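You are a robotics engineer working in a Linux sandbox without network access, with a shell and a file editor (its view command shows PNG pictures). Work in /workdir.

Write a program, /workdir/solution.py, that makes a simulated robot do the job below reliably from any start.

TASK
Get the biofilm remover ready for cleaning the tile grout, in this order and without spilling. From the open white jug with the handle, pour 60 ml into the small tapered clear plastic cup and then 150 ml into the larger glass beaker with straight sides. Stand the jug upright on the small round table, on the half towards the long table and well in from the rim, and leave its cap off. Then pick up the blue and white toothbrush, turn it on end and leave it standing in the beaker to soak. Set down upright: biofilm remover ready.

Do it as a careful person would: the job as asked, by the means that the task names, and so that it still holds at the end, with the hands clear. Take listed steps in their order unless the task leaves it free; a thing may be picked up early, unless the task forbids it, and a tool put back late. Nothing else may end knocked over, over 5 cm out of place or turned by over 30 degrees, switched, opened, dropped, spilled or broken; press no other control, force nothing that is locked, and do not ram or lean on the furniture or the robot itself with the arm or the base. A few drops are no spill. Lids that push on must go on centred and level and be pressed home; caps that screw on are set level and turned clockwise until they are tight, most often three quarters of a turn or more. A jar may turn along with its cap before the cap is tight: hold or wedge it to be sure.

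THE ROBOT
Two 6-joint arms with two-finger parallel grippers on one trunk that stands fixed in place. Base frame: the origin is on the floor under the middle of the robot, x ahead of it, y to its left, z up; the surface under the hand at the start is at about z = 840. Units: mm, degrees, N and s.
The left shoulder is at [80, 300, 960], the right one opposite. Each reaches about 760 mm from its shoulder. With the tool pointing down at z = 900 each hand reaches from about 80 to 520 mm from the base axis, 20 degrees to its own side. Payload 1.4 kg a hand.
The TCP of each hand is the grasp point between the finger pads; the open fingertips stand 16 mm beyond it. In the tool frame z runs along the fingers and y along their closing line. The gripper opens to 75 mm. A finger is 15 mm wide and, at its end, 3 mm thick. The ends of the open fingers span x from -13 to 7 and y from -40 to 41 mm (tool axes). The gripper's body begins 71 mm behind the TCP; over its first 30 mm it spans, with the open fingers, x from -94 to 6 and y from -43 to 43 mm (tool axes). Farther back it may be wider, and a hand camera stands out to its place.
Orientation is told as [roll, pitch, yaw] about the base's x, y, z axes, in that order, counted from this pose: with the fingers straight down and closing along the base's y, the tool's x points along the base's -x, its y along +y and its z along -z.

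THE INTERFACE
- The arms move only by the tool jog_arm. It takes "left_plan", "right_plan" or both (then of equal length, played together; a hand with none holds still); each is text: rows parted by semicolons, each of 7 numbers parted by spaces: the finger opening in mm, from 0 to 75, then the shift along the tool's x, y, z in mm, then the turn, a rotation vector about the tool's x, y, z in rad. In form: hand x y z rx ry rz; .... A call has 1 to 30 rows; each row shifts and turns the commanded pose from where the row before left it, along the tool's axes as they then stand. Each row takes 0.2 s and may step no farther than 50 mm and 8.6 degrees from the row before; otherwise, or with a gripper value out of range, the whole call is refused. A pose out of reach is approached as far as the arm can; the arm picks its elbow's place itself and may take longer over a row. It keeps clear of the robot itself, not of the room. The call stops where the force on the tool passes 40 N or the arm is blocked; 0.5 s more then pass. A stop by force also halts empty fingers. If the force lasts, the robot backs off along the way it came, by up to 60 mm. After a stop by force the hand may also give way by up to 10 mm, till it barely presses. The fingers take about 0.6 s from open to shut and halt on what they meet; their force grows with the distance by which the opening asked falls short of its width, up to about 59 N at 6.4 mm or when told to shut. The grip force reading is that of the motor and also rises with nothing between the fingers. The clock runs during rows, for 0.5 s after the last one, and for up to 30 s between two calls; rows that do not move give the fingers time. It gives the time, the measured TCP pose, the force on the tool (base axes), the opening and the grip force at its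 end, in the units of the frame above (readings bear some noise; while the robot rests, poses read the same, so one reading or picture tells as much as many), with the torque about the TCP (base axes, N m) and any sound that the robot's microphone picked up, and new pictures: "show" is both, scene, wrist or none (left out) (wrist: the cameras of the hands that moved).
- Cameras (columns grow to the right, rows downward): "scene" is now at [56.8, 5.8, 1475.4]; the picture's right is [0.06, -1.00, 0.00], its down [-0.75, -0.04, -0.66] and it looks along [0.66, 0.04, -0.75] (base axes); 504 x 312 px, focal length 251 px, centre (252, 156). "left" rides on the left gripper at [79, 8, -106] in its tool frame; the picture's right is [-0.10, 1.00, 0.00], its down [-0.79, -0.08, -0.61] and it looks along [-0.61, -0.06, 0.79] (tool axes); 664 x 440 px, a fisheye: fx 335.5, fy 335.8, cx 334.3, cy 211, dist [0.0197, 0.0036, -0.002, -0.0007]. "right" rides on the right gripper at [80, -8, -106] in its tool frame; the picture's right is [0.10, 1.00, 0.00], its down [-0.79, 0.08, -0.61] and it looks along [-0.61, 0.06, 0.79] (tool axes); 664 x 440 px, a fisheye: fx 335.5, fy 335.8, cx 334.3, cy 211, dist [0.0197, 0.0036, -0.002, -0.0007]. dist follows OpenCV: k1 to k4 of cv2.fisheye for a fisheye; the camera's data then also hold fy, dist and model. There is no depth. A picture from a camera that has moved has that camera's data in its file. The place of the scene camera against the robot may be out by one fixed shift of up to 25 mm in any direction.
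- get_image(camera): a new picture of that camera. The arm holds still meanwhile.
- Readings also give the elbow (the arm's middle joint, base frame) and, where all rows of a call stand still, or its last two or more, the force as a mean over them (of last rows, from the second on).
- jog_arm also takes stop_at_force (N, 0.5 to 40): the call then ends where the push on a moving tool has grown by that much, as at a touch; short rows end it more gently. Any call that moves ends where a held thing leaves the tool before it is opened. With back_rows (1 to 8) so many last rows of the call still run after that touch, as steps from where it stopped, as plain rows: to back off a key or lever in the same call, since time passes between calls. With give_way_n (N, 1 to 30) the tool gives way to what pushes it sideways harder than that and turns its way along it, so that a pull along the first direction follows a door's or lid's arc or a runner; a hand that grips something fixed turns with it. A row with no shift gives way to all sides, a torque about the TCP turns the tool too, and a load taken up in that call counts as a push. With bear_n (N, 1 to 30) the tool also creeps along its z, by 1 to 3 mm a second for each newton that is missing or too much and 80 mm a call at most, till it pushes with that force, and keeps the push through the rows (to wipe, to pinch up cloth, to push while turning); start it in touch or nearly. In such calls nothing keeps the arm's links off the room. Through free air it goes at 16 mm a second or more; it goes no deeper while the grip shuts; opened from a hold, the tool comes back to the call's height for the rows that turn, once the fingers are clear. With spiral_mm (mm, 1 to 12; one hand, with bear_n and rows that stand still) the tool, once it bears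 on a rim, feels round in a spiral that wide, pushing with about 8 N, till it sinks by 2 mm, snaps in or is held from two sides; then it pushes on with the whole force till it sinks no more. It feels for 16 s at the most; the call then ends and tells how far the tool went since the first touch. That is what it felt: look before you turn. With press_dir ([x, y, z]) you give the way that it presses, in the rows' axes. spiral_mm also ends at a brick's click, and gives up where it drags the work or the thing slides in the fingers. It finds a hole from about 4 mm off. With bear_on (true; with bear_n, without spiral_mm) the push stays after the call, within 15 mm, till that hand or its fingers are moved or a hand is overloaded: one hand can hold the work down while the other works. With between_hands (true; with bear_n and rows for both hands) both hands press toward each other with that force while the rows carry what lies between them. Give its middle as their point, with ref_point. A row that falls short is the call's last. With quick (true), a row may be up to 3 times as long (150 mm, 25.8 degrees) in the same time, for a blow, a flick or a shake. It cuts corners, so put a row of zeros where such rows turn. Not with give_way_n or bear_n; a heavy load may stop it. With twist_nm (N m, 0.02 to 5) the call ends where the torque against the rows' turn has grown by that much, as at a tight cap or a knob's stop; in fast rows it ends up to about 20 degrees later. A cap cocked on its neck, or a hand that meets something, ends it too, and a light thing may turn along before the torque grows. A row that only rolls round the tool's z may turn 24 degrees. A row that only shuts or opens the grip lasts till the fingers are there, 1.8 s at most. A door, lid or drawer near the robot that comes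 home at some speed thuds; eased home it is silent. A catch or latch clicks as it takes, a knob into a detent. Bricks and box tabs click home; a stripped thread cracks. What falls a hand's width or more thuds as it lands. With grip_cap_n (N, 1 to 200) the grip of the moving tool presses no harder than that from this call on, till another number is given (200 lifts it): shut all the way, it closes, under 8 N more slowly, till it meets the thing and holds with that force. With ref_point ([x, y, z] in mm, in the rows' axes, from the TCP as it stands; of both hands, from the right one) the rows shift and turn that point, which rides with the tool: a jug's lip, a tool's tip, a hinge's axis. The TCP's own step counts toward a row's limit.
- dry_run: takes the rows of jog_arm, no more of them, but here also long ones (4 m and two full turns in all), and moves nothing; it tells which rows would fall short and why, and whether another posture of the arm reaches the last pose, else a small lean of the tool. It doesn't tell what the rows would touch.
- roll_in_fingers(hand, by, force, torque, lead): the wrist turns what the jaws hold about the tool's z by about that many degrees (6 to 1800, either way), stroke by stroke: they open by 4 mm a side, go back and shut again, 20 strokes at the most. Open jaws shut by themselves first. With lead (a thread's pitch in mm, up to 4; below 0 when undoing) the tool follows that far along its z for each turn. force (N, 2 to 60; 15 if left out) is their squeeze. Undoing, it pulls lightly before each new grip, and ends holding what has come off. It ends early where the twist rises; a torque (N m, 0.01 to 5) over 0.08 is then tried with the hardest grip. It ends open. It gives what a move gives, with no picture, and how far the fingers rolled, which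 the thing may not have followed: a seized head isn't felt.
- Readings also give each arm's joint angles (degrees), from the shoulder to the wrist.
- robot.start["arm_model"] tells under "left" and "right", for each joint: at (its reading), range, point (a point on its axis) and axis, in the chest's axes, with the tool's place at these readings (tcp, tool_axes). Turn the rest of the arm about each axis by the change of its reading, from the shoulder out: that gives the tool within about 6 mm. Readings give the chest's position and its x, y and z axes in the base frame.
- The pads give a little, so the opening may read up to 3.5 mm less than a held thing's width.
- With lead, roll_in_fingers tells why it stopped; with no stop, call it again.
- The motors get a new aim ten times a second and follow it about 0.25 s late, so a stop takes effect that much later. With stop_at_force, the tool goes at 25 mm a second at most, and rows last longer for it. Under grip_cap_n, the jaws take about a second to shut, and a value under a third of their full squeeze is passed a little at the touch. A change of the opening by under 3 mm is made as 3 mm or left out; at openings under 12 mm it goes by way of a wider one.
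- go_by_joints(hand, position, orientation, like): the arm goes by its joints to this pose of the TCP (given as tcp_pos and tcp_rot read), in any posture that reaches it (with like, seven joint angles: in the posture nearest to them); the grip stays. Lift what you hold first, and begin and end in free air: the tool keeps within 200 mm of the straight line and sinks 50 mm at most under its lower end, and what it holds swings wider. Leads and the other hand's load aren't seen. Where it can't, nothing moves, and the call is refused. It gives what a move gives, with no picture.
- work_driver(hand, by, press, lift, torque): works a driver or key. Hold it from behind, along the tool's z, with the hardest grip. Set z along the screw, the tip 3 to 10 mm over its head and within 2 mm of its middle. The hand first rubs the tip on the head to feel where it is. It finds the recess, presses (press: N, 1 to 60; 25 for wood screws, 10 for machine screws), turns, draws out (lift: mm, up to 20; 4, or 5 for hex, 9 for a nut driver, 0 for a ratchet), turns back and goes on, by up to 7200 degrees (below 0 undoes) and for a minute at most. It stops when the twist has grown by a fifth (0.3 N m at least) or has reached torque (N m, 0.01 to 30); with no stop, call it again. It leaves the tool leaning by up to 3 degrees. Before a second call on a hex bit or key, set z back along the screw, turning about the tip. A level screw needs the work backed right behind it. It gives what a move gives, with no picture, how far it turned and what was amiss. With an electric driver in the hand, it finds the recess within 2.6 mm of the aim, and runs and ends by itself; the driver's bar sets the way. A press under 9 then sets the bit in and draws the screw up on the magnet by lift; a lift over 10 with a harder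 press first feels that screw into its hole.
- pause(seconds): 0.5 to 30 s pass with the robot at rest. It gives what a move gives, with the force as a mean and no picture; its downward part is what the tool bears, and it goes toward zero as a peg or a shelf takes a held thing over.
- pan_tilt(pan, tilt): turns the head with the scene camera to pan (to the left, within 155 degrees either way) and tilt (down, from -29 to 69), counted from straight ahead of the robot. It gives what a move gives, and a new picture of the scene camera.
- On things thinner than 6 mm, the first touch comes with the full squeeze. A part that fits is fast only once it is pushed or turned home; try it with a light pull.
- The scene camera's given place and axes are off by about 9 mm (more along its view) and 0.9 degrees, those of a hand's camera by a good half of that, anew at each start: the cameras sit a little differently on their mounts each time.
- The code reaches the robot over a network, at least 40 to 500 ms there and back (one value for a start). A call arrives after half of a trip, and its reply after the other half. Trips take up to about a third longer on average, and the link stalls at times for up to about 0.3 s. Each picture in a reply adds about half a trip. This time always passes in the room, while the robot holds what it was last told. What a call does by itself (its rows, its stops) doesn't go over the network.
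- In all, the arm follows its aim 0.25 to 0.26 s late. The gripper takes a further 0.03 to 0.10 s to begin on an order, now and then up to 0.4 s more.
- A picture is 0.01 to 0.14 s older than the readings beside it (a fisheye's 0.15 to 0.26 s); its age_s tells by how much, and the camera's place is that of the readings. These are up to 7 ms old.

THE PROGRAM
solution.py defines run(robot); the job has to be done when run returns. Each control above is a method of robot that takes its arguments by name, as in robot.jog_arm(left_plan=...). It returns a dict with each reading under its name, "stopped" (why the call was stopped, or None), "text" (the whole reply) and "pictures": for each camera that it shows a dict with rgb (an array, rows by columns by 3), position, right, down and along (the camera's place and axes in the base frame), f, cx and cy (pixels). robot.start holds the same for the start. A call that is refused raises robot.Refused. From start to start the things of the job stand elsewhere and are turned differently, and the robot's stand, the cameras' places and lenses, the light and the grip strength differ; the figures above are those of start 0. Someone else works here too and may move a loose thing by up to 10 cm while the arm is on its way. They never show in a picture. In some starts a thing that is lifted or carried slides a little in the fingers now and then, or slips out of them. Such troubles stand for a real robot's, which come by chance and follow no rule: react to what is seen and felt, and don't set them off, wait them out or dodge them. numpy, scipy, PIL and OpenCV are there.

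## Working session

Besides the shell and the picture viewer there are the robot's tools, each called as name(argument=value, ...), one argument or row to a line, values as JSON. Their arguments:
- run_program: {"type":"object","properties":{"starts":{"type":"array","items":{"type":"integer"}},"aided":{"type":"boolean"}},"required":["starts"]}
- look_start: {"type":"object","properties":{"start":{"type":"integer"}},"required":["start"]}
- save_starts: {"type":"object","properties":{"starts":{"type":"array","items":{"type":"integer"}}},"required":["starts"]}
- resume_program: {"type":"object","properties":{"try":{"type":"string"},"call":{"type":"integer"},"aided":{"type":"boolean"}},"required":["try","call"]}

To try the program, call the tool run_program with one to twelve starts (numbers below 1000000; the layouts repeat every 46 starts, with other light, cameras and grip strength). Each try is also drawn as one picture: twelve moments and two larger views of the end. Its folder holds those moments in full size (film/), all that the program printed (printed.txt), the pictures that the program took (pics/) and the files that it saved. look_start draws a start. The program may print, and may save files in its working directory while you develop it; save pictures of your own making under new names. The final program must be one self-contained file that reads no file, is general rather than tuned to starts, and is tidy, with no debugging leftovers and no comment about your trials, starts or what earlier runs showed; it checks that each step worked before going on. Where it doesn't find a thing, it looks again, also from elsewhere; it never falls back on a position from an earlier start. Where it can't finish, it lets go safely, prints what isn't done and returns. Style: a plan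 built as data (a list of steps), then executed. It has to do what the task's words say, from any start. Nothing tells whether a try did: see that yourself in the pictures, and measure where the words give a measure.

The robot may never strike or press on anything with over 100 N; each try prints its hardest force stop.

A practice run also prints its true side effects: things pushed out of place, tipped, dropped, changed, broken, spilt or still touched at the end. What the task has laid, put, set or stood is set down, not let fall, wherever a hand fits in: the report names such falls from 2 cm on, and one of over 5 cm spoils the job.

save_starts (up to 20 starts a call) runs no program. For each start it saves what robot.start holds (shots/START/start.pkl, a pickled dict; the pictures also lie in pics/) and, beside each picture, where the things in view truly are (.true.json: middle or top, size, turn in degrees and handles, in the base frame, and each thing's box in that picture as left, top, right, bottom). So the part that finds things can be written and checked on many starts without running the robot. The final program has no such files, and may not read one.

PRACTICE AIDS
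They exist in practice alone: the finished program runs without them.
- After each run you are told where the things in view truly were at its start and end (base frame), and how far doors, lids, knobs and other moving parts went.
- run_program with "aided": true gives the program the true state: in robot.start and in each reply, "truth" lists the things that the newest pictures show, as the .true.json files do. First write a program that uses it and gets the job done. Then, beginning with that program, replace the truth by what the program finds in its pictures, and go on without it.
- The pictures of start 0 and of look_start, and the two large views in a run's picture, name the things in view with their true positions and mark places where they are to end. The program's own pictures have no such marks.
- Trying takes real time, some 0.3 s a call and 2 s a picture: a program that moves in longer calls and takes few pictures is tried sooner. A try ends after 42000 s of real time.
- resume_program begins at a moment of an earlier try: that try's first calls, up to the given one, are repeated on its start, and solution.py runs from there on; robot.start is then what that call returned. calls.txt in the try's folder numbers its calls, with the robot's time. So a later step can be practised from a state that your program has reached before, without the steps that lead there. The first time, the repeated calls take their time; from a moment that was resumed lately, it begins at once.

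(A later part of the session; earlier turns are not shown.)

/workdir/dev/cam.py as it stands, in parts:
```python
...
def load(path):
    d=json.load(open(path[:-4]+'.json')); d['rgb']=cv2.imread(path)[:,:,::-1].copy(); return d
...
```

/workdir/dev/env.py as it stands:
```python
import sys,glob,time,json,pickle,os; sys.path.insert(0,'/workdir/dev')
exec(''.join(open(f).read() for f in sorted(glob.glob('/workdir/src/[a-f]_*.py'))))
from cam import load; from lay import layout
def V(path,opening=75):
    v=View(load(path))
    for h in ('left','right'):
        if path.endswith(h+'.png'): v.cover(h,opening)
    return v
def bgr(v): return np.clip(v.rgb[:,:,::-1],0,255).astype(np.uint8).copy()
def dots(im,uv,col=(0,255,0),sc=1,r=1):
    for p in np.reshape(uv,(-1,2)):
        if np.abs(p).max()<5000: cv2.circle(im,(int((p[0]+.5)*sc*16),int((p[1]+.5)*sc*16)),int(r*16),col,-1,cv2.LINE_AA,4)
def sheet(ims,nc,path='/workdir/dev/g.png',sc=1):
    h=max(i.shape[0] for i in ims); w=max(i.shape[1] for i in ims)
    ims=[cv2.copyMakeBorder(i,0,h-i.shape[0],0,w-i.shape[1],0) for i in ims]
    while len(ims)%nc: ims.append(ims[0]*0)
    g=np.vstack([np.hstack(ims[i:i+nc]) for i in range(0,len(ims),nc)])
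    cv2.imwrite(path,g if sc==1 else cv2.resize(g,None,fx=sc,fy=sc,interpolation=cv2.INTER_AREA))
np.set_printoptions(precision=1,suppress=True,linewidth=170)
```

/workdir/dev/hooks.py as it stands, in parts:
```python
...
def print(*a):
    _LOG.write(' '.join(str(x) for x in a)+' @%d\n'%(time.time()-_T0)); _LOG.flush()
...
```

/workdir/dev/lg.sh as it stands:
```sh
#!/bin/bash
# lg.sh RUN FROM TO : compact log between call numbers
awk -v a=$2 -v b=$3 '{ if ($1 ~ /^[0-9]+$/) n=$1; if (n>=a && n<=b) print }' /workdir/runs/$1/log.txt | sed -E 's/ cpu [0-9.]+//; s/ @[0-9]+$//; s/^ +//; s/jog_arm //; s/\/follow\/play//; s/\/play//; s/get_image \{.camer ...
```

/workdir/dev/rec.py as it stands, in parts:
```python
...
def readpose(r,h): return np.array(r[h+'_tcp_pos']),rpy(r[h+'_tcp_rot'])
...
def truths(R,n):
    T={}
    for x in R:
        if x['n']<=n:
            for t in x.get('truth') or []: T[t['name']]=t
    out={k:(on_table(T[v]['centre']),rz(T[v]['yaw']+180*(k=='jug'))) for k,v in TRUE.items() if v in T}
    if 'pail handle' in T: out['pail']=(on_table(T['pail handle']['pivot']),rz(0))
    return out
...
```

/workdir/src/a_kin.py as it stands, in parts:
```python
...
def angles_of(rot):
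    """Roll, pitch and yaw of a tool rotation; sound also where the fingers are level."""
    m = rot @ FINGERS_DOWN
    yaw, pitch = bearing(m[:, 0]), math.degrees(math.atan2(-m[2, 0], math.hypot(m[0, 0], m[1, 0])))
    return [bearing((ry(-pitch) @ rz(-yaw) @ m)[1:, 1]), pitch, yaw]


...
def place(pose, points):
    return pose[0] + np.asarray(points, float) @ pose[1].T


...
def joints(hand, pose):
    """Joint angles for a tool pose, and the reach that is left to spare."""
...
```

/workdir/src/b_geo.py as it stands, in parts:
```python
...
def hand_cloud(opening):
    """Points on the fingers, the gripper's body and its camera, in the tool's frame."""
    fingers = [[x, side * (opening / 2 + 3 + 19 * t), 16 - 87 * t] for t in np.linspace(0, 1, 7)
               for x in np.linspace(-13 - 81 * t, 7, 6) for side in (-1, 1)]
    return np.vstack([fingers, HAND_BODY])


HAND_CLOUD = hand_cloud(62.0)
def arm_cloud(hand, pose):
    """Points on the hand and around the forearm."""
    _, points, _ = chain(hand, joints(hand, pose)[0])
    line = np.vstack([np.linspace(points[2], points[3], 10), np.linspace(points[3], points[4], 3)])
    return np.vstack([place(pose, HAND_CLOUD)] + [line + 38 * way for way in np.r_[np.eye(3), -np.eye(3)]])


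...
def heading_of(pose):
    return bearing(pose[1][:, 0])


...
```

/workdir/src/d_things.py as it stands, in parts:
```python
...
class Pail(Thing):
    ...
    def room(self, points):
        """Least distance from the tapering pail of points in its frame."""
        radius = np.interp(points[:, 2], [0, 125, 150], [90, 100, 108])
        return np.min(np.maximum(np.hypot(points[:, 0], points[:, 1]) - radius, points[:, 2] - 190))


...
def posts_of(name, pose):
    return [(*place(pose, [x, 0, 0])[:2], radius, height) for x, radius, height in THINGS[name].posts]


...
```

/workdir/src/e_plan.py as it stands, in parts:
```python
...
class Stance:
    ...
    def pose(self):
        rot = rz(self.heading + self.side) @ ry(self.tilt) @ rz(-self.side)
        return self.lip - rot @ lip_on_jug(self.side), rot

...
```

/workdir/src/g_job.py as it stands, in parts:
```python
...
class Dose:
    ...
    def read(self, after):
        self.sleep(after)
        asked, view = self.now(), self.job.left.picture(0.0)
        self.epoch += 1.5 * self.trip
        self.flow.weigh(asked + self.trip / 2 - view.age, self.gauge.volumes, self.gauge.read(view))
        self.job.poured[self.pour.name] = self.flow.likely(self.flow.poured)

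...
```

```bash
cd /workdir; cat src/e_plan.py
```

```text
# ---------------------------------------------------------------- planning: free moves and looks

PARK = {'left': (np.array([300.0, 380.0, 1030.0]), aim(15, 80)),
        'right': (np.array([250.0, -520.0, 1030.0]), aim(-48, 80))}


def joint_line(hand, start, goal):
    """Poses, each a short step from the last, on the way along which all joints turn evenly."""
    first, last = joints(hand, start)[0], joints(hand, goal)[0]
    coarse = [chain(hand, q)[0] for q in np.linspace(first, last, 9)]
    steps = max(max(gap(a, b) / [36, 6.5]) for a, b in zip(coarse, coarse[1:]))
    return [chain(hand, q)[0] for q in np.linspace(first, last, int(8 * steps) + 2)[1:]]


def clearance_of(cloud, posts, tree):
    """Least distance of points from the table, the posts and the other arm's points."""
    return min(room(cloud, posts), cloud[:, 2].min() - TABLE, tree.query(cloud, distance_upper_bound=60)[0].min() - 15)


def plan_travel(arm, goal, posts, other):
    """Poses, in the motors' terms like the goal, of a way that keeps an arm off the table, the posts and the other arm."""
    hand, start, tree = arm.hand, arm.read, cKDTree(other)

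    def clearance(pose):
        return clearance_of(arm_cloud(hand, arm.as_true(pose)), posts, tree)

    def drawn_in(pose, back, up):
        return shifted(pose, up * UP + back * towards(bearing(ARM_BASE[hand] - pose[0])))

    def leg(a, b):
        key = id(a), id(b)
        if key not in legs:
            way = joint_line(hand, a, b)
            legs[key] = way, min(map(clearance, way))
        return legs[key]

    detours = ((0, 60), (50, 50), (110, 30), (50, 140), (150, 110), (220, 60))
    firsts, lasts = ([[]] + [[pose] for pose in (drawn_in(end, *detour) for detour in detours) if ease(hand, pose) > 3]
                     for end in (start, goal))
    halfway = (joints(hand, start)[0] + joints(hand, goal)[0]) / 2 + [0, -10, -10, 0, 0, 0]
    scattered = [chain(hand, q)[0] for q in halfway + np.random.default_rng(0).normal(0, 20, (24, 6))]
    middles = [[], [PARK[hand]]] + [[pose] for pose in scattered if ease(hand, pose) > 3 and clearance(pose) > 40]
    routes = sorted(([start] + first + middle + last + [goal] for first in firsts for middle in middles for last in lasts),
                    key=lambda stops: sum(50 + np.linalg.norm(b[0] - a[0]) for a, b in zip(stops, stops[1:])))
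    wanted, best, legs = min(25.0, clearance(start) - 2, clearance(goal) - 2), (0.0, None), {}
    for stops in routes:
        ways, rooms = zip(*(leg(a, b) for a, b in zip(stops, stops[1:])))
        if min(rooms) >= wanted:
            return sum(ways, [])
        best = max(best, (min(rooms), sum(ways, [])), key=lambda one: one[0])
    if best[1] is None:
        raise Trouble('the %s arm has no clear way' % hand)
    return best[1]


def camera_at(hand, spot, azimuth, dip):
    """Tool pose that puts the hand's camera on a spot."""
    rot = aim(azimuth, dip)
    return spot - rot @ CAMERA_ON_TOOL[hand], rot


def plan_look(arm, target, azimuth, distance, slope, posts):
    """A pose whose camera sees a point from as near as may be to an azimuth, a distance and a slope."""
    options = [(abs(aside) + farther / 3 + 1.5 * abs(steeper) + 0.6 * abs(askew), aside, farther, steeper, askew)
               for aside in range(-60, 61, 10) for farther in range(0, 301, 25)
               for steeper in (-16, -8, 0, 8) for askew in (-20, 0, 20)]
    for _, aside, farther, steeper, askew in sorted(options):
        sight = aim(azimuth + aside, slope + steeper)[:, 2]
        pose = camera_at(arm.hand, target - (distance + farther) * sight, azimuth + aside + askew, slope + steeper + 27)
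        if ease(arm.hand, arm.as_read(pose)) > 12:
            cloud = arm_cloud(arm.hand, pose)
            if min(room(cloud, posts), cloud[:, 2].min() - TABLE) > 40:
                return pose
    raise Trouble('the %s hand has no place to look from' % arm.hand)


# ---------------------------------------------------------------- planning: taking the jug

def body_grip(depth, dip):
    """The tool in the jug's frame, across the body from behind, so far ahead of the jug's back."""
    return np.array([depth - 63.5, 0.0, 122.0 - 0.9 * dip]), aim(0, dip)


BODY_GRIPS = [body_grip(depth, dip) for depth in (46, 37) for dip in (13, 0)]


def neck_grip(azimuth, dip):
    return NECK - 7 * UP - 3 * towards(azimuth), aim(azimuth, dip)


def approach(jug, grip):
    """The tool well behind the jug and a little high, just behind it, and in the grip."""
    pose, outside = compose(jug, grip), grip[0][0] + 63.5 + 16
    return [shifted(pose, high * UP - back * jug[1][:, 0]) for back, high in ((outside + 42, 28), (outside + 14, 3), (0, 0))]


def can_take(jug, grip, posts, spare=12.0):
    """Whether the right hand can go in and out behind the jug, and lift it."""
    poses = approach(jug, grip)
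    return (min(ease('right', pose) for pose in poses + [shifted(poses[-1], 70 * UP)]) > spare
            and min(room(place(pose, HAND_CLOUD), posts) for pose in poses) > spare - 2)


def plan_twist(jug, body, posts, table):
    """One stroke that turns the standing jug by its neck towards where a body grip can take it.

    It is given as a grip and the jug's poses; None if the neck is out of reach.
    """
    heading, best = heading_of(jug), (np.inf, None)
    slides = [np.zeros(3)] + [far * towards(way) for far in (12, 24) for way in range(0, 360, 45)]

    def handy(pose):
        return (ease('right', pose) > 14 and ease('right', backed(pose, 50)) > 6
                and room(place(pose, HAND_CLOUD), posts) > 20)

    grips = [(max(0.0, 50 - abs(abs(azimuth) - 90)) * weight + 5 * (dip < 30), neck_grip(azimuth, dip))
             for dip, weight in ((38, 0.3), (28, 0.7)) for azimuth in range(-170, 181, 10)]
    grips = [(awkward, grip) for awkward, grip in grips if handy(compose(jug, grip))]
    for sense in (-1, 1):
        good = [can_take((jug[0], rz(heading + sense * angle)), body, posts) for angle in range(0, 360, 4)]
        need = 4 * max(range(4, 90), key=lambda k: sum(good[k - 3:k + 4]) - k / 90)
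        for slide in slides:
            way = [(jug[0] + slide * min(1.0, angle / min(need, 50)), rz(heading + sense * angle))
                   for angle in np.linspace(0, need, need // 7 + 2)]
            feet = np.vstack([place(pose, JUG_FOOT) for pose in way[1:]])
            cost = (8 * max(0.0, 16 - min(room(feet, posts), inside(table, feet).min())) + np.linalg.norm(slide)
                    + 0.3 * need + 30 * (not can_take(way[-1], body, posts)))
            for awkward, grip in grips:
                if cost + awkward < best[0]:
                    count = next((k for k, pose in enumerate(way) if not handy(compose(pose, grip))), len(way))
                    left = need * (len(way) - count) / (len(way) - 1)
                    if count > 2:
                        best = min(best, (cost + awkward + left + 15 * (left > 15), (grip, way[:count])), key=lambda one: one[0])
    return best[1]


def plan_stand(grip, posts, table, brush):
    """Poses for the jug on the small table's half towards the long table, the best first.

    They keep away from the rim and from other things, and leave the hand room to take the toothbrush.
    """
    spots = place(table, block((-36, 170), (-150, 150), (0, 0), 12)[::2])
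    others = [post for post in posts if post[3] > 30]
    grips = [g for g in UPENDING_GRIPS + MOVING_GRIPS if first_grip(brush, [g], others, 10) is not None][:6:5]
    hands = [place(compose(brush, g), hand_cloud(BRUSH_OPENING)) for g in grips]
    found = []
    for spot in spots[inside(table, spots) > 95]:
        ahead = place(invert(table), spot)[0]
        for heading in radial(spot) + np.arange(-70, 81, 10):
            jug = (spot, rz(heading))
            foot = place(jug, JUG_FOOT)
            free, rim = room(foot, posts), inside(table, foot).min()
            if free > 10 and rim > 45:
                handy = max([room(hand, posts_of('jug', jug)) for hand in hands], default=30.0)
                found.append((0.15 * max(0, 32 - free) ** 2 + max(0, 15 - ahead) + max(0, -ahead) + max(0, 22 - handy)
                              + 10 * max(0, 12 - handy) + 0.3 * max(0, 95 - rim) + 0.1 * abs(heading - radial(spot)), jug))
    return (jug for _, jug in sorted(found, key=lambda one: one[0]) if can_take(jug, grip, posts))


# ---------------------------------------------------------------- planning: the pours

LIP_GAP, LIP_AHEAD = 26.0, 2.0


class Stance:
    """The jug by the place of its lip, its heading, the side that it tips to (from the spout) and its tilt."""

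    def __init__(self, lip, heading, side, tilt):
        self.lip, self.heading, self.side, self.tilt = np.array(lip, float), heading, side, tilt

    def but(self, **changes):
        return Stance(**{**vars(self), **changes})

    def toward(self, other, share):
        return Stance(**{k: v + share * (getattr(other, k) - v) for k, v in vars(self).items()})

    def pose(self):
        rot = rz(self.heading + self.side) @ ry(self.tilt) @ rz(-self.side)
        return self.lip - rot @ lip_on_jug(self.side), rot

    def raised(self, by):
        return self.but(lip=self.lip + by * UP)


def lip_on_jug(side):
    return NECK + NECK_RADIUS * towards(side)


def upright(jug, side):
    """The stance of an upright jug."""
    return Stance(place(jug, lip_on_jug(side)), heading_of(jug), side, 0.0)


def beside(stance):
    """The upright jug where a tilted one has its body."""
    return upright((on_table(place(stance.pose(), [0, 0, 70])), rz(stance.heading)), stance.side)


class Site:
    """What the held jug has to keep clear of: the low things, which it is lifted over, and the pail."""

    def __init__(self, places, grip):
        self.grip, self.cloud = grip, np.vstack([JUG_CLOUD, place(grip, HAND_CLOUD)])
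        self.pail = places['pail'][0]
        self.low = [post for name in places if name not in ('pail', 'jug') for post in posts_of(name, places[name])]

    def spare(self, stance):
        return ease('right', compose(stance.pose(), self.grip))

    def free(self, stance):
        return THINGS['pail'].room(place(stance.pose(), self.cloud) - self.pail)

    def cleared(self, stance, margin):
        """A stance raised to clear the low things by a margin, which grows with the distance from the lip."""
        points = place(stance.pose(), self.cloud)
        margins = margin + 0.055 * np.linalg.norm(points - stance.lip, axis=1)
        return stance.raised(max(0.0, lift(points, self.low, margins, margins)))

    def carry(self, start, goal):
        """Stances from one to another, lifted so that the whole way between them is clear; None if there is none."""
        legs = int(max(np.linalg.norm((goal.lip - start.lip)[:2]) / 90, abs(goal.heading - start.heading) / 25,
                       abs(goal.tilt - start.tilt) / 22)) + 1
        wanted = max(0.0, min(12.0, self.free(start) - 3, self.free(goal) - 3))
        reach = min(0.0, self.spare(start) - 15, self.spare(goal) - 15)
        for detour in (0, 30, 60, 90, 120):
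            fine = []
            for share in np.linspace(0, 1, 4 * legs + 1):
                stance = start.toward(goal, share)
                stance = stance.but(lip=stance.lip - detour * math.sin(math.pi * share) * towards(radial(stance.lip)))
                fine.append(stance.raised(TABLE - place(stance.pose(), self.cloud)[:, 2].min()))
            lifts = [max(38.0, lift(place(stance.pose(), self.cloud), self.low, 22.0, 28.0)) for stance in fine]
            way = [fine[k].raised(max(lifts[max(0, k - 4):k + 5])) for k in range(0, len(fine), 4)]
            between = [way[k // 4].toward(way[min(legs, k // 4 + 1)], k % 4 / 4) for k in range(1, len(fine))]
            if min(map(self.free, between)) > wanted and min(map(self.spare, way)) > max(reach, -25.0):
                return way
        return None


class Pour:
    """A way of pouring: the lip stays over the middle of a vessel, as low as the jug and the hand allow."""

    def __init__(self, site, name, spot, heading, side):
        self.site, self.name, self.spot, self.heading, self.side = site, name, spot, heading, side
        self.onset = float(np.interp(side, [20, 40, 60, 80, 100], [55.5, 59.2, 65.3, 72.9, 79.7]))
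        self.ml_a_degree = float(np.interp(side, [20, 60, 90], [36, 30, 28]))
        self.onset += (name == 'beaker') * 60 / self.ml_a_degree
        self.lip = on_table(spot, THINGS[name].height + LIP_GAP) + LIP_AHEAD * towards(heading + side)
        self.lip = max((self.at(self.onset + more).lip for more in (2, 8)), key=lambda lip: lip[2])

    def at(self, tilt):
        margin = np.interp(self.onset - tilt, [0, 30], [7, 15])
        return self.site.cleared(Stance(self.lip, self.heading, self.side, tilt), margin)

    def poised(self):
        """Half tilted and a little high, where the holding hand's camera sees the vessel too."""
        stance = self.at(44.0)
        return stance.raised(max(0.0, self.lip[2] + 25 - stance.lip[2]))

    def stances(self):
        return [self.poised()] + [self.at(self.onset + more) for more in (-9, 2, 8)]


def plan_pours(site, name, vessel, short=0.0):
    """Cost and way of the pours that clear everything, the lowest and roomiest first.

    Where the arm cannot bring the lip over the vessel's middle, the pours fall a little short of it.
    """
    ahead, found = radial(vessel), []
    others = [post for post in site.low if np.hypot(*(post[:2] - vessel[:2])) > 20]
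    for side in range(30, 101, 5):
        for heading in ahead + np.arange(-51, 45, 3):
            rough = Stance(on_table(vessel, 115), heading, side, 48 + 0.3 * side)
            if site.spare(rough) > -8 and site.free(rough) > -15:
                pour = Pour(site, name, vessel, heading, side)
                stances = pour.stances()[1:]
                spare, free = min(map(site.spare, stances)), min(map(site.free, stances))
                if spare > 0 and free > 3:
                    slack = min(room(place(stance.pose(), site.cloud), others) for stance in stances)
                    found.append((pour.lip[2] - TABLE + 0.3 * abs(90 - side) + 0.1 * abs(heading - ahead) + 8 * short
                                  + (max(0, 20 - free) ** 2 + max(0, 16 - spare) ** 2) / 8 + max(0, 28 - slack) ** 2 / 16, pour))
    if not found and short < 12:
        return plan_pours(site, name, vessel - 4 * towards(ahead - 30), short + 4)
    return sorted(found, key=lambda one: one[0])


def plan_watch(arm, vessel, busy, posts, azimuths, nearest):
    """A pose for the left hand from which it sees into a vessel (x, y, radius, height) against the bare table.

    The hand and its line of sight keep clear of the busy points.
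    """
    tree, foot = cKDTree(busy), on_table(vessel)
    others = [post for post in posts if np.hypot(post[0] - vessel[0], post[1] - vessel[1]) > 1]
    options = []
    for azimuth in azimuths:
        marks = foot + block((-0.8 * vessel[2],) * 2, (-15, 15), (0.2 * vessel[3], 0.55 * vessel[3]))[::2] @ rz(azimuth).T
        for height in (110, 135, 160, 185, 210):
            for distance in range(nearest, 480, 12):
                eye = foot + distance * towards(azimuth) + height * UP
                dip = math.degrees(math.atan2(height, distance - vessel[2])) + 7
                poses = [camera_at('left', eye, azimuth + 180 + askew, dip) for askew in (0, -7, 7)]
                pose = next((pose for pose in poses if ease('left', arm.as_read(pose)) > 12), None)
                if pose is not None:
                    rays = eye + (marks - eye)[:, None] * np.linspace(0.1, 1.5, 30)[:, None]
                    hits = within(rays, others)
                    hidden = tree.query(rays[:, :16].reshape(-1, 3), distance_upper_bound=16)[0].min() < 15
                    options.append((math.hypot(distance, height) + 4 * max(0, 42 - dip) + 300 * hidden
                                    + 130 * hits[:, :19].any(1).mean() + 150 * hits[:, 19:].any(1).mean(), pose))
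    for _, pose in sorted(options, key=lambda one: one[0]):
        cloud = arm_cloud('left', pose)
        if room(cloud, posts) > 25 and tree.query(cloud, distance_upper_bound=45)[0].min() > 40:
            return pose
    raise Trouble('the left hand has no place to watch from')


# ---------------------------------------------------------------- planning: the toothbrush

def brush_grip(along, azimuth, dip, lean=0.0):
    """The tool in the toothbrush's frame, on the blue grip, with the fingertips just on the table."""
    rot = rx(lean) @ aim(azimuth, dip)
    tips = np.array([[7.0, 0.0, 16.0], [-13.0, 0.0, 16.0]]) @ rot.T
    return np.array([along, 0.0, 0.0]) - tips[np.argmin(tips[:, 2])], rot


# With the first grips the hand can stand the brush head down; with the others it can only move it on the table.
UPENDING_GRIPS = [brush_grip(-42, 180, dip, lean) for lean in (0, 7, -7, 13, -13) for dip in (98, 91)]
MOVING_GRIPS = [brush_grip(along, azimuth, dip) for alongs in ((-28, -10), (-55,)) for dip in (62, 55, 48, 41, 34)
                for along in alongs for azimuth in (180, 0)]


def first_grip(brush, grips, posts, spare):
    """The first of the grips with which the right hand can come down on the toothbrush and lift it."""
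    for grip in grips:
        pose = compose(brush, grip)
        if (ease('right', pose) > spare and ease('right', shifted(pose, 45 * UP)) > spare / 2
                and room(place(pose, hand_cloud(BRUSH_OPENING)), posts) > 8):
            return grip
    return None


def plan_relay(grip, posts, table):
    """A place to lay the held toothbrush from which it can be taken with an upending grip."""
    spots = place(table, block((-340, 200), (-240, 240), (0, 0), 20)[::2])
    spots = spots[(inside(table, spots) > 30) & (np.linalg.norm((spots - ARM_BASE['right'])[:, :2], axis=1) < 580)]
    found = []
    for spot in spots:
        for heading in range(0, 360, 15):
            brush = (spot, rz(heading))
            cloud = place(brush, BRUSH_CLOUD)
            free = min(room(cloud, posts), inside(table, cloud).min())
            if free > 25 and first_grip(brush, [grip], posts, 16) is not None:
                for rank, second in enumerate(UPENDING_GRIPS[::2]):
                    if first_grip(brush, [second], posts, 16) is not None:
                        spare = min(ease('right', compose(brush, g)) for g in (grip, second))
                        found.append((5 * rank + max(0, 40 - spare) + 0.5 * max(0, 55 - free), brush))
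                        break
    if not found:
        raise Trouble('there is no place to lay the toothbrush for a new grip')
    return min(found, key=lambda one: one[0])[1]


def plan_brush_way(start, goal, grip, posts, other, table):
    """Poses of a clear way for the hand with the toothbrush, which stays low and well within the table's rim."""
    tree, brush, line = cKDTree(other), place(invert(grip), BRUSH_CLOUD), [start] + joint_line('right', start, goal)

    def way(bends, count):
        """The straight way bent by half a wave and a whole one, with the hand turning early or late."""
        for share in np.linspace(0, 1, count):
            half, whole = math.sin(math.pi * share), math.sin(2 * math.pi * share)
            along = np.clip(share + half * bends[6], 0, 0.9999) * (len(line) - 1)
            rot = turn(half * bends[7:]) @ blend(line[int(along)], line[int(along) + 1], along % 1)[1]
            yield start[0] + share * (goal[0] - start[0]) + half * bends[:3] + whole * bends[3:6], rot

    def clearance(pose):
        cloud = np.vstack([arm_cloud('right', pose), place(pose, brush)])
        return min(clearance_of(cloud, posts, tree), 3 * ease('right', pose))

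    def merit(bends):
        poses = list(way(bends, 17))
        middles = np.array([place(pose, brush.mean(0)) for pose in poses])
        risk = np.maximum(0, 110 - inside(table, middles)) ** 2 / 50 + (middles[:, 2] - TABLE) / 2
        return (-sum(max(0.0, 30 - clearance(pose)) ** 2 for pose in poses[1:-1]) - risk.mean()
                - np.linalg.norm(np.diff(middles, axis=0), axis=1).sum() / 10 - np.abs(bends[7:]).sum() / 3)

    spread = [50, 50, 40, 25, 25, 20, 0.15, 10, 10, 10]
    for high in (40, 140, 260):
        bends = refine(lambda sets: np.array(list(map(merit, sets))), np.r_[0, 0, high, np.zeros(7)], spread, 11, 88)[0]
        poses = list(way(bends, 25))
        if min(map(clearance, poses)) > min(14.0, clearance(start) - 3, clearance(goal) - 3):
            return poses[1:]
    raise Trouble('the toothbrush has no clear way')


def head_down(tip, azimuth, lean):
    """The toothbrush's pose with the tip of its head at a point, its handle leaning along an azimuth."""
    rot = rz(azimuth) @ ry(90 + lean) @ rx(180)
    return tip - rot @ BRUSH_TIP, rot


def dipped(beaker, azimuth, high, lean=0.0):
    """The toothbrush's pose with its head so high over a beaker's foot; where it leans, its head is drawn back."""
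    return head_down(beaker + high * UP + (4 - 1.4 * lean) * towards(azimuth), azimuth, lean)


def plan_dip(beaker, grip, posts):
    """The azimuth from which the hand has most room to lower the toothbrush into the beaker."""
    found = []
    for azimuth in radial(beaker) + np.arange(-50, 51, 5):
        poses = [compose(dipped(beaker, azimuth, high, lean), grip) for high, lean in ((120, 0), (50, 0), (0, 0), (0, 8))]
        poses.append(shifted(poses[-1], 20 * UP - 95 * towards(azimuth)))
        spare = min(ease('right', pose) for pose in poses)
        free = min(room(place(pose, hand_cloud(BRUSH_OPENING)), posts) for pose in poses)
        found.append((min(spare, 25) + min(free, 35) - 100 * (spare < -8 or free < 4), azimuth))
    value, azimuth = max(found)
    if value < -20:
        raise Trouble('the hand cannot reach over the beaker')
    return azimuth
```

```bash
cd /workdir; cat src/a_kin.py | sed -n 60,163p; cat src/b_geo.py
```

```text
def bearing(vector):
    return math.degrees(math.atan2(vector[1], vector[0]))


def towards(azimuth):
    return rz(azimuth)[:, 0]


def on_table(xy, height=0.0):
    return np.array([xy[0], xy[1], TABLE + height])


def aim(azimuth, dip):
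    """Tool rotation with the fingers along an azimuth, dipped below level, closing horizontally."""
    return rz(azimuth) @ ry(dip - 90) @ FINGERS_DOWN


def from_angles(roll, pitch, yaw):
    return rz(yaw) @ ry(pitch) @ rx(roll) @ FINGERS_DOWN


def angles_of(rot):
    """Roll, pitch and yaw of a tool rotation; sound also where the fingers are level."""
    m = rot @ FINGERS_DOWN
    yaw, pitch = bearing(m[:, 0]), math.degrees(math.atan2(-m[2, 0], math.hypot(m[0, 0], m[1, 0])))
    return [bearing((ry(-pitch) @ rz(-yaw) @ m)[1:, 1]), pitch, yaw]


def compose(a, b):
    return a[0] + a[1] @ b[0], a[1] @ b[1]


def invert(a):
    return -a[1].T @ a[0], a[1].T


def place(pose, points):
    return pose[0] + np.asarray(points, float) @ pose[1].T


def blend(a, b, share):
    return a[0] + share * (b[0] - a[0]), a[1] @ turn(share * turn_of(a[1].T @ b[1]))


def chain(hand, q):
    """Tool pose, and a point on each joint's axis with its direction."""
    yaw = rz(q[0])
    shoulder = ARM_BASE[hand] + SHOULDER * yaw[:, 0]
    elbow = shoulder + UPPER_ARM * (yaw @ ry(q[1]))[:, 2]
    wrist = elbow + FOREARM * (yaw @ ry(q[1] + q[2] - ELBOW_OFFSET))[:, 2]
    link = yaw @ ry(q[1] + q[2] + q[3])
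    centre = wrist + WRIST * link[:, 2]
    rot = link @ rx(q[4]) @ rz(q[5])
    points = np.array([ARM_BASE[hand], shoulder, elbow, wrist, centre, centre])
    axes = np.array([UP, yaw[:, 1], yaw[:, 1], yaw[:, 1], link[:, 0], rot[:, 2]])
    return (centre + rot @ WRIST_TO_TCP, rot), points, axes


def joints(hand, pose):
    """Joint angles for a tool pose, and the reach that is left to spare."""
    centre = pose[0] - pose[1] @ WRIST_TO_TCP - ARM_BASE[hand]
    yaw = bearing(centre)
    m = rz(-yaw) @ pose[1]
    slope = math.degrees(math.atan2(m[0, 2], m[2, 2]))
    slope += 360 * (slope < -60)
    out = math.hypot(centre[0], centre[1]) - SHOULDER - WRIST * math.sin(math.radians(slope))
    high = centre[2] - WRIST * math.cos(math.radians(slope))
    span = math.hypot(out, high)
    bend = math.acos(min(1.0, max(-1.0, (span ** 2 - UPPER_ARM ** 2 - FOREARM ** 2) / (2 * UPPER_ARM * FOREARM))))
    lean = math.degrees(math.atan2(out, high)
                        - math.atan2(FOREARM * math.sin(bend), UPPER_ARM + FOREARM * math.cos(bend)))
    elbow = math.degrees(bend) + ELBOW_OFFSET
    swing = math.degrees(math.asin(min(1.0, max(-1.0, -m[1, 2]))))
    roll = math.degrees(math.atan2(m[1, 0], m[1, 1]))
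    return np.array([yaw, lean, elbow, slope - lean - elbow, swing, roll]), UPPER_ARM + FOREARM - span


def ease(hand, pose):
    """How far a pose lies within the arm's limits: in mm of reach, a degree of a joint counting as 2 mm."""
    q, spare = joints(hand, pose)
    return min(spare, 2 * np.min(JOINT_HIGH - q), 2 * np.min(np.delete(q - JOINT_LOW, 2)))


def within_reach(hand, pose, spare):
    """A pose, or the one next to it by the joints that has so much ease."""
    if ease(hand, pose) >= spare:
        return pose
    q = joints(hand, pose)[0]
    bend = max(0.0, ELBOW_OFFSET + 2 * math.degrees(math.acos(1 - spare / (UPPER_ARM + FOREARM))) - q[2])
    return chain(hand, np.clip(q + bend * np.array([0, -0.5, 1, -0.5, 0, 0]), JOINT_LOW + spare / 2, JOINT_HIGH - spare / 2))[0]


def gap(a, b):
    """How far apart two poses are, in mm and in degrees."""
    return np.array([np.linalg.norm(b[0] - a[0]), np.linalg.norm(turn_of(a[1].T @ b[1]))])


def give(hand, q, centre_of_mass):
    """Degrees by which each joint yields to one newton hanging at a point of the tool."""
    pose, points, axes = chain(hand, q)
    torque = np.sum(axes * np.cross(place(pose, centre_of_mass) - points, -UP), axis=1) / 1000
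    return np.degrees(torque / STIFFNESS)


# ---------------------------------------------------------------- shapes

def block(x, y, z, step=16.0):
    axes = [np.linspace(a, b, int(abs(b - a) / step) + 2) for a, b in (x, y, z)]
    return np.stack(np.meshgrid(*axes), -1).reshape(-1, 3)


def ring(radius, z, x=0.0, count=16):
    angle = (np.arange(count) + 0.5) * 2 * np.pi / count
    return np.c_[x + radius * np.cos(angle), radius * np.sin(angle), np.full(count, float(z))]


def rounded(inset, z, count=16):
    """The jug's section, a rectangle with round corners, so far inside its full size."""
    corner = 15.0 - inset / 2
    points = ring(corner, z, count=count)
    return points + np.sign(points) * [63.5 - inset - corner, 31.7 - inset - corner, 0]


# The small table's frame lies in the middle of its oval top, with x towards the long table.
OVAL = np.array([345.0, 250.0])
LONG_TABLE_EDGE = 260.0


def inside(table, points):
    """About how far points lie within the small table's rim."""
    local = place(invert(table), points)[..., :2]
    size = np.linalg.norm(local / OVAL, axis=-1) + 1e-9
    return (1 - size) * size / (np.linalg.norm(local / OVAL ** 2, axis=-1) + 1e-12)


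# The jug's frame stands in the middle of its foot, with x towards the spout.
NECK = np.array([39.4, 0.0, 196.0])
NECK_RADIUS = 17.9
JUG_BODY = np.vstack([rounded(0, z) for z in np.linspace(0, 135, 10)])
JUG_CLOUD = np.vstack([JUG_BODY] + [block((-32, 32), (y, y), (0, 135)) for y in (-32, 32)]
                      + [ring(r, z, NECK[0]) for r, z in ((23, 160), (NECK_RADIUS, 175), (NECK_RADIUS, 196))]
                      + [block((-60, 12), (-8, 8), (150, 190))])
JUG_MASS_CENTRE = np.array([0.0, 0.0, 55.0])
JUG_FOOT = JUG_CLOUD[JUG_CLOUD[:, 2] == 0]
BRUSH_TIP = np.array([95.0, 0.0, 4.0])
BRUSH_CLOUD = np.c_[np.linspace(-95, 95, 12), np.zeros(12), np.full(12, 5.0)]
HAND_BODY = np.vstack([block((-94, 7), (-44, 44), (-101, -71), 24), block((-78, -10), (-34, 34), (-240, -101), 24),
                       block((7, 60), (-12, 12), (-118, -98), 24), block((60, 100), (-22, 22), (-126, -90), 24)])
WIDE_OPEN, NECK_OPENING, BRUSH_OPENING = 75.0, 52.0, 38.0


def hand_cloud(opening):
    """Points on the fingers, the gripper's body and its camera, in the tool's frame."""
    fingers = [[x, side * (opening / 2 + 3 + 19 * t), 16 - 87 * t] for t in np.linspace(0, 1, 7)
               for x in np.linspace(-13 - 81 * t, 7, 6) for side in (-1, 1)]
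    return np.vstack([fingers, HAND_BODY])


HAND_CLOUD = hand_cloud(62.0)


def arm_cloud(hand, pose):
    """Points on the hand and around the forearm."""
    _, points, _ = chain(hand, joints(hand, pose)[0])
    line = np.vstack([np.linspace(points[2], points[3], 10), np.linspace(points[3], points[4], 3)])
    return np.vstack([place(pose, HAND_CLOUD)] + [line + 38 * way for way in np.r_[np.eye(3), -np.eye(3)]])


def lift(points, posts, beside, above):
    """How far points have to rise to be well above the table and the posts (x, y, radius, height) near them."""
    below = np.zeros(len(points))
    for x, y, radius, height in posts:
        near = (points[:, 0] - x) ** 2 + (points[:, 1] - y) ** 2 < (radius + beside) ** 2
        below[near] = np.maximum(below[near], height)
    return np.max(TABLE + below + above - points[:, 2])


def room(points, posts):
    """Least distance of the points from the posts, sideways or above."""
    posts = np.reshape(posts, (-1, 4))
    beside = np.hypot(points[:, :1] - posts[:, 0], points[:, 1:2] - posts[:, 1]) - posts[:, 2]
    return np.min(np.maximum(beside, points[:, 2:] - TABLE - posts[:, 3]), initial=300.0)


def within(points, posts):
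    """Whether each point lies in one of the posts."""
    posts, high = np.reshape(posts, (-1, 4)), points[..., 2:] - TABLE
    near = np.linalg.norm(points[..., None, :2] - posts[:, :2], axis=-1) < posts[:, 2]
    return np.any(near & (high > 0) & (high < posts[:, 3]), axis=-1)


def shifted(pose, by):
    return pose[0] + by, pose[1]


def backed(pose, distance):
    return shifted(pose, -distance * pose[1][:, 2])


def heading_of(pose):
    return bearing(pose[1][:, 0])


def flat_on_table(pose):
    return on_table(pose[0]), rz(heading_of(pose))


def radial(point):
    """Azimuth of a point as seen from the right shoulder."""
    return bearing(point[:2] - ARM_BASE['right'][:2])
```

```bash
cd /workdir; cat dev/moves.py; python3 dev/moves.py '029*' | cut -c1-200; cat dev/rec.py
```

```text
exec(open('/workdir/dev/rec.py').read())
import pickle,sys,glob
for f in sum((sorted(glob.glob(f'/workdir/runs/{p}/rec.pkl')) for p in sys.argv[1:]),[]):
    R=pickle.load(open(f,'rb')); last={}; out=[]
    for r in R:
        for n in TRUE:
            t=tr(r,n)
            if not t: continue
            v=np.r_[t['centre'],t['yaw']]; st=set(r['stack'])
            held=n=='jug' and (r.get('grip') is not None or st&{'twist_jug','leave_jug','grasp_jug','let_go','set_down'}) or n=='brush' and (r.get('brush_grip') is not None or st&{'lower_brush','soak_brush','let_go'} or 'grip' in st)
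            if n in last and not held and (np.abs(v-last[n][0])[:3].max()>1.5 or abs(wrap(v[3]-last[n][0][3]))>3) and r['n']-last[n][1]<400:
                out.append('%d(%d) %s %s %s'%(r['n'],last[n][1],n,(v-last[n][0]).astype(int),'/'.join(x for x in r['stack'] if x not in('g','play','steer','follow','_move2'))[-38:]))
            last[n]=(v,r['n'])
    print(f.split('/')[-2].replace('_start','/'),'; '.join(out))
029/18 
029/23 
029/24 
029/25 39(38) jug [2 1 0 1] lay_brush/carry_brush; 40(39) jug [4 0 0 3] lay_brush/lower_brush; 50(49) brush [-6 -4  0  1] grasp_brush/shift
029/27 25(24) jug [3 1 0 2] lay_brush/lower_brush
029/30 
029/35 
029/38 42(41) jug [ 2 -1  0  1] see/look_at/travel; 46(45) jug [ 4 -2  0  3] see/look_at/travel; 81(80) brush [-1 -4  0  0] take_brush/grasp_brush/settle; 82(81) brush [-16 -88   0  -4] attempt/take_b
exec(open('/workdir/dev/env.py').read())
TRUE=dict(jug='biofilm remover jug',beaker='lab beaker',cup='dosing cup',brush='toothbrush',cap='jug cap')
from cam import with_pics
def REC(d): return with_pics(f'/workdir/runs/{d}')
def rpy(r): return rz(r[2])@ry(r[1])@rx(r[0])@FINGERS_DOWN
def readpose(r,h): return np.array(r[h+'_tcp_pos']),rpy(r[h+'_tcp_rot'])
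def tr(r,n):
    for t in r.get('truth') or []:
        if t['name']==TRUE.get(n,n): return t
def true_jug(t,R0):
    c=np.array(t['centre']); hv=np.array(t['handles'][0])-c
    def res(w):
        R=turn(w)@R0
        return np.r_[R@[-28.5,0,84]-hv,1.5*wrap(bearing(-R[:,0])-t['yaw']),1.5*(math.degrees(math.acos(min(1,R[2,2])))-t['tilt'])]
    R=turn(least_squares(res,np.zeros(3)+1e-2).x)@R0
    return c-R@[0,0,98],R
def RV(d,n,R=None):
    """view of call n with the pose that the program believed, and the record"""
    R=R or REC(d); r=[x for x in R if x['n']==n][0]; cam=r['pic'][:-4].split('_')[-1]; v=View(load(r['pic'])); v.reported=v.pose
    if cam!='scene':
        last=[x for x in R if x['n']<=n and 'time_s' in x][-1]; v.read=readpose(last,cam); v.pivot=v.read[0]; v.cover(cam,last[cam+'_width'])
        v.mount=compose(invert(v.read),v.reported); v.tool=compose(v.read,r['error'][cam]) if 'error' in r else (v.read[0]+r['fix'][cam][0],v.read[1]@r['fix'][cam][1]); v.pivot=v.tool[0]; v.pose=compose(v.tool,v.mount); v.time=last['time_s']
    return v,r
def truths(R,n):
    T={}
    for x in R:
        if x['n']<=n:
            for t in x.get('truth') or []: T[t['name']]=t
    out={k:(on_table(T[v]['centre']),rz(T[v]['yaw']+180*(k=='jug'))) for k,v in TRUE.items() if v in T}
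    if 'pail handle' in T: out['pail']=(on_table(T['pail handle']['pivot']),rz(0))
    return out
def show(im,v,thing,pose,col=(0,255,0),sc=1,r=.7):
    eye=place(invert(pose),v.pose[0]); o=thing.outline(eye)
    if len(o): dots(im,v.project(place(pose,o[:,:3])),col,sc,r)
    else: dots(im,v.project(place(pose,thing.marks(eye)[0][1])),col,sc,r)
def crop(im,uv,w=100,h=None):
    h=h or w; u,v=np.clip(uv,[w,h],[im.shape[1]-w,im.shape[0]-h]).astype(int); return im[v-h:v+h,u-w:u+w].copy()
```

```bash
cd /workdir; dev/lg.sh 029_start25 30 42 220; echo; dev/lg.sh 029_start27 18 28 220; echo; dev/lg.sh 029_start38 20 47 200
```

```text
30 t=67.9 right settle/steer [479.3, -3.7, 906.6] w 38.0 
31 IMG right attempt/take_brush/grasp_brush/picture
. search brush 1.41 err [18.8 37.7] 3
. nudge brush 1.31 moved [15.5 6.2] err [16.7 34.7] 3
. find brush True err [18.8 37.7] 3
32 t=70.4 right follow/steer [492.5, 3.5, 879.3] w 38.0 
33 t=71.4 right settle/steer [496.7, 5.2, 874.4] w 38.0 
34 t=72.4 right settle/steer [501.5, 6.1, 877.4] w 38.0 
35 t=74.2 right follow/steer [501.1, 7.0, 872.1] w 37.8 
36 t=77.0 right grasp_brush/grip [505.6, 7.3, 872.5] w 9.8 
37 t=79.0 right follow/steer [486.3, -6.0, 893.2] w 9.5 
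38 t=98.1 right follow/steer [477.1, -223.9, 907.9] w 9.5 
39 t=99.5 right follow/steer [472.5, -209.0, 908.8] w 9.5 
40 t=101.4 right follow/steer [476.8, -206.5, 866.3] w 9.5 
41 t=103.0 right lower_brush/grip [476.7, -206.3, 866.1] w 38.5 
42 t=104.6 right follow/steer [471.0, -209.5, 903.6] w 38.5 

18 t=41.8 right settle/steer [505.1, -5.7, 873.9] w 38.0 
19 t=42.7 right settle/steer [502.9, -6.7, 866.6] w 38.0 
20 t=44.2 right follow/steer [502.9, -7.1, 865.0] w 38.0 
21 t=47.1 right grasp_brush/grip [504.4, -5.3, 865.2] w 11.0 
22 t=48.8 right follow/steer [490.3, -15.2, 889.5] w 10.8 
23 t=67.8 right follow/steer [506.5, -232.5, 903.7] w 10.8 
24 t=68.9 right follow/steer [509.7, -227.0, 902.1] w 10.8 
25 t=70.6 right follow/steer [541.0, -221.0, 887.1] w 10.8 
26 t=72.1 right lower_brush/grip [541.0, -221.1, 887.0] w 37.8 
27 t=73.7 right follow/steer [509.9, -229.0, 909.5] w 37.8 
28 t=77.2 right travel/steer [446.4, -249.2, 952.5] w 74.9 

20 IMG right grasp_jug/g/close_look/picture
. locate jug 0.55 moved [2.9 1.9 3.3] turn [1.9 0.2 0.2]
. close_look True offset [-6.9 -2.8 -24.5]
21 t=67.4 right settle/steer [490.2, -235.3, 978.2] w 74.9 
22 t=69.3 right follow/steer [565.1, -224.5, 981.9] w 74.9 
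23 t=70.9 right grasp_jug/grip [566.1, -223.8, 981.8] w 60.5 
24 IMG right grasp_jug/g/see_load/picture
. locate jug 0.74 moved [-1. -2.2 -1.4] turn [-1. 0.6 -0.1]
. see_load True grip [-16.2 2. 111.8] pivot [0.9 12.3 0.2]
25 t=73.1 go_by_joints right _move2/move/jump [576.4, -222.6, 1101.6] w 60.9 
## DROPPED
26 t=74.9 pause right attempt/let_go/wait [576.3, -222.6, 1125.7] w 0.0 
27 t=76.9 right let_go/grip [576.4, -222.7, 1126.0] w 74.9 
28 t=79.0 right follow/steer [480.2, -234.1, 1149.8] w 74.9 
29 t=80.1 left travel/steer [289.1, 385.1, 1033.1] w 74.9 
30 t=84.2 right travel/steer [259.9, -516.4, 1053.8] w 74.9 
31 t=85.6 pan_tilt right _att2/attempt/survey [259.9, -516.4, 1053.9] w 74.9 
. find_table [688.5 -267.2 840. ] 44 1.05
. search pail 0.73 err [2.3 -6.7] 
. find pail True err [2.3 -6.7] 
. search jug 0.94 err [1.4 -5. ] -1
. find jug True err [1.4 -5. ] -1
. search brush 2.00 err [1.3 -0.5] -1
. find brush True err [1.3 -0.5] -1
. search cap 0.57 err [-9.8 -0.5] 
. find cap True err [-9.8 -0.5] 
32 t=94.0 left travel/steer [504.2, 10.9, 1018.7] w 74.9 
33 IMG left survey/look_at/look/picture
. register 0.83 2.07 turn [-0.8 0.2 1.5] shift [1.6 -8.6 -3.7]
. nudge brush 2.15 moved [-0.6 -2.5] err [0.7 -3. ] -0
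34 t=97.8 left travel/steer [445.1, -53.2, 1019.8] w 74.9 
35 IMG left survey/look_at/look/picture
. register 0.72 2.42 turn [-1.4 0.1 0.9] shift [5.4 -7.7 -7.8]
. nudge brush 2.13 moved [2.3 -0. ] err [3.2 -2.1] -1
. nudge cap 0.39 moved [-11.7 2.8] err [-21.5 2.2] 
36 t=104.2 left travel/steer [296.2, 385.2, 1035.2] w 74.9 
. search beaker 0.36 err [3.6 -1.8] 
. find beaker True err [3.6 -1.8] 
. search cup 0.34 err [1.1 -0.1] 
. find cup True err [1.1 -0.1] 
37 t=111.5 right travel/steer [423.6, -129.6, 985.9] w 74.9 
38 IMG right see/look_at/look/picture
. register 0.90 2.82 turn [-2.8 0.4 1.2] shift [-2. -8.2 8.4]
. nudge jug 0.90 moved [-0.3 0.2] err [1.1 -4.8] -1
. nudge brush 2.10 moved [0.8 0.7] err [3.1 -1.3] -1
. nudge cap 0.58 moved [6.6 -0.6] err [-10.2 0.5] 
. nudge beaker 0.31 moved [0.4 1.2] err [3.9 -0.7] 
. search brush 2.10 err [7.2 9. ] -1
. nudge brush 2.10 moved [0.3 0.2] err [7.2 9. ] -1
. find brush True err [7.2 9. ] -1
39 t=117.2 right travel/steer [469.4, -183.1, 903.4] w 38.1 
40 t=118.3 right settle/steer [464.9, -183.3, 896.6] w 38.1 
41 IMG right attempt/take_brush/grasp_brush/picture
. search brush 1.26 err [41.3 49.8] -2
. nudge brush 0.65 moved [16.5 10.8] err [23.6 19.8] -2
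. find brush True err [41.3 49.8] -2
42 t=123.4 right travel/steer [472.8, -103.2, 959.4] w 74.9 
43 IMG right see/look_at/look/picture
. register 0.00 2.03 turn [-3.6 0.5 0.8] shift [0.9 8.8 7.7]
. search brush 2.09 err [7.1 5.6] -1
. nudge brush 1.46 moved [-30.6 -34.6] err [10.9 9.9] -1
. find brush True err [7.1 5.6] -1
44 t=129.6 right travel/steer [464.4, -188.0, 898.2] w 38.1 
45 IMG right attempt/take_brush/grasp_brush/picture
. search brush 1.21 err [39.8 42.5] -2
. nudge brush 0.73 moved [17.2 18.7] err [24.3 24.4] -2
. find brush True err [39.8 42.5] -2
46 t=133.8 right travel/steer [451.2, -92.6, 958.8] w 74.9 
47 IMG right see/look_at/look/picture
. register 0.84 0.93 turn [-0.6 1.4 2.5] shift [4. -11.6 18.5]
. nudge jug 0.49 moved [6.8 -3.8] err [6.3 -0.5] -3
. nudge brush 1.50 moved [-19.7 -20.4] err [20. 22.1] 0
. nudge cup 0.27 moved [10.8 2.3] err [16.2 7.3] 
. search brush 1.67 err [15.3 23.5] 0
. nudge brush 1.44 moved [-19.5 -20.1] err [21.8 31.8] 0
. find brush True err [15.3 23.5] 0
```

```bash
cd /workdir; cat > dev/t_touch.py <<'E'
exec(open('/workdir/dev/rec.py').read())
import sys,pickle
d=sys.argv[1]; R=pickle.load(open(f'/workdir/runs/{d}/rec.pkl','rb'))
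for r in R:
    if int(sys.argv[2])<=r['n']<=int(sys.argv[3]) and 'right_tcp_pos' in r:
        T=truths(R,r['n']); read=readpose(r,'right'); pose=(read[0]+r['fix']['right'][0],read[1]@r['fix']['right'][1])
        posts=posts_of('jug',T['jug']); hc=place(pose,hand_cloud(38)); ac=arm_cloud('right',pose)[len(HAND_CLOUD):]
        k=np.argmin([room(p[None],posts) for p in hc])
        print(r['n'],'hand %.0f'%room(hc,posts),hand_cloud(38)[k].round(),'arm %.0f'%room(ac,posts),'q',joints('right',read)[0].round(),'jug',T['jug'][0][:2].round(),round(heading_of(T['jug'])),'F',r['right_force'],'tcp',pose[0].round(), np.round(angles_of(pose[1])))
E
python3 dev/t_touch.py 029_start25 37 42; python3 dev/t_touch.py 029_start27 22 28;  python3 dev/t_touch.py 029_start38 37 46; grep -n "posts" src/d_things.py
```

```text
37 hand 15 [-94. -44. -71.] arm 48 q [ 31.  30.  95.  12. -13. -10.] jug [567. -75.] -113 F [0.2, 1.0, -3.0] tcp [486.  -6. 890.] [  1. -41.  52.]
38 hand 55 [ -54.   44. -101.] arm 73 q [ 22.  23. 100.  39.  45.  68.] jug [567. -75.] -113 F [-4.4, -5.0, -1.6] tcp [ 477. -224.  905.] [ -0. -44. -47.]
39 hand 43 [-13.  44. -86.] arm 55 q [24. 31. 86. 60. 45. 89.] jug [569. -74.] -112 F [-3.0, -2.5, 0.1] tcp [ 472. -209.  906.] [  0. -42. -60.]
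40 hand 45 [  7.  44. -71.] arm 60 q [24. 33. 92. 49. 45. 89.] jug [573. -74.] -109 F [0.1, -1.1, 2.7] tcp [ 477. -206.  863.] [  3. -42. -62.]
41 hand 45 [  7.  44. -71.] arm 60 q [24. 33. 92. 49. 45. 89.] jug [573. -74.] -109 F [-2.3, -2.0, 2.9] tcp [ 477. -206.  863.] [  3. -42. -62.]
42 hand 47 [ -33.   44. -101.] arm 58 q [24. 32. 85. 61. 45. 89.] jug [573. -74.] -109 F [-2.4, -2.7, -2.4] tcp [ 471. -210.  900.] [ -1. -42. -59.]
22 hand 21 [-94. -44. -71.] arm 75 q [33. 38. 77. 34.  1.  5.] jug [590. -94.] -115 F [3.9, 3.2, -2.0] tcp [490. -15. 892.] [  0. -27.  27.]
23 hand 31 [   7.   44. -101.] arm 52 q [15. 35. 77. 59. 30. 76.] jug [590. -94.] -115 F [-8.2, -2.4, -2.0] tcp [ 506. -232.  906.] [  1. -28. -64.]
24 hand 18 [   7.   44. -101.] arm 40 q [15. 41. 67. 70. 31. 90.] jug [590. -94.] -115 F [-8.2, -3.9, -1.6] tcp [ 510. -227.  905.] [  1. -28. -75.]
25 hand 8 [   7.   44. -101.] arm 40 q [15. 40. 73. 56. 31. 89.] jug [593. -93.] -113 F [3.3, 0.3, 7.4] tcp [ 541. -221.  890.] [ 11. -27. -80.]
26 hand 8 [   7.   44. -101.] arm 40 q [15. 40. 73. 56. 31. 90.] jug [593. -93.] -113 F [2.3, -0.6, 6.1] tcp [ 541. -221.  889.] [ 11. -27. -80.]
27 hand 23 [   7.   44. -101.] arm 45 q [15. 40. 67. 70. 31. 89.] jug [593. -93.] -113 F [-8.9, -3.8, -2.0] tcp [ 510. -229.  912.] [  1. -27. -76.]
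28 hand 61 [-94.  44. -71.] arm 118 q [ 7. 19. 88. 55. -1.  1.] jug [593. -93.] -113 F [4.5, 1.0, 1.7] tcp [ 446. -249.  955.] [ -0. -14.   6.]
37 hand 68 [-54. -44. -71.] arm 103 q [ 24.  24.  74.  66.  -6. -11.] jug [ 573. -220.] 7 F [0.8, 1.0, -0.4] tcp [ 417. -132.  961.] [ -0. -16.  39.]
39 hand 5 [-94. -44. -71.] arm 78 q [  4.  11. 126.  -6. -38. -27.] jug [ 573. -220.] 7 F [0.2, 0.5, 3.9] tcp [ 469. -183.  906.] [ -0. -56.  49.]
40 hand 9 [-94. -44. -71.] arm 82 q [  4.  12. 128.  -7. -39. -27.] jug [ 573. -220.] 7 F [0.2, 0.2, 2.0] tcp [ 465. -183.  899.] [  0. -56.  49.]
42 hand 54 [ -74.  -44. -101.] arm 103 q [25. 35. 62. 64.  2. 13.] jug [ 575. -221.] 8 F [-8.2, -4.7, -3.4] tcp [ 473. -103.  962.] [  0. -16.  13.]
44 hand 10 [-94. -44. -71.] arm 86 q [  3.  12. 126.  -3. -41. -29.] jug [ 575. -221.] 8 F [-5.8, -0.5, 0.3] tcp [ 464. -188.  901.] [  1. -56.  49.]
46 hand 84 [  7. -44. -71.] arm 104 q [ 26.  34.  65.  66.  -8. -14.] jug [ 579. -223.] 11 F [-4.6, -2.5, -2.5] tcp [451. -93. 962.] [ -0. -16.  43.]
66:    """A shape: its edges and colour marks as an eye sees them, and the posts (x, radius, height) that bound it."""
67:    round, coloured, posts, sure, weight, step = True, False, (), 0.3, 1.0, 7.0
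83:        self.posts = [(0, rim + 1.5, height)]
101:    posts, sure, step = [(0, 116, 190)], 0.42, 12.0
120:    posts, sure, weight = [(0, 22, 22)], 0.35, 0.5
127:    round, posts, sure, step = False, [(-34, 37, 190), (0, 34, 190), (34, 37, 196)], 0.55, 12.0
161:    round, coloured, posts, sure, weight = False, True, [(x, 11, 17) for x in range(-85, 86, 17)], 1.15, 0.35
209:def posts_of(name, pose):
210:    return [(*place(pose, [x, 0, 0])[:2], radius, height) for x, radius, height in THINGS[name].posts]
331:    points = place(places[name], [(x, 0, k * high) for x, _, high in THINGS[name].posts for k in (0.05, 0.5, 0.95)])
332:    solid = [post for other in {'jug', 'pail'} & set(places) - {name} for post in posts_of(other, places[other])]
```

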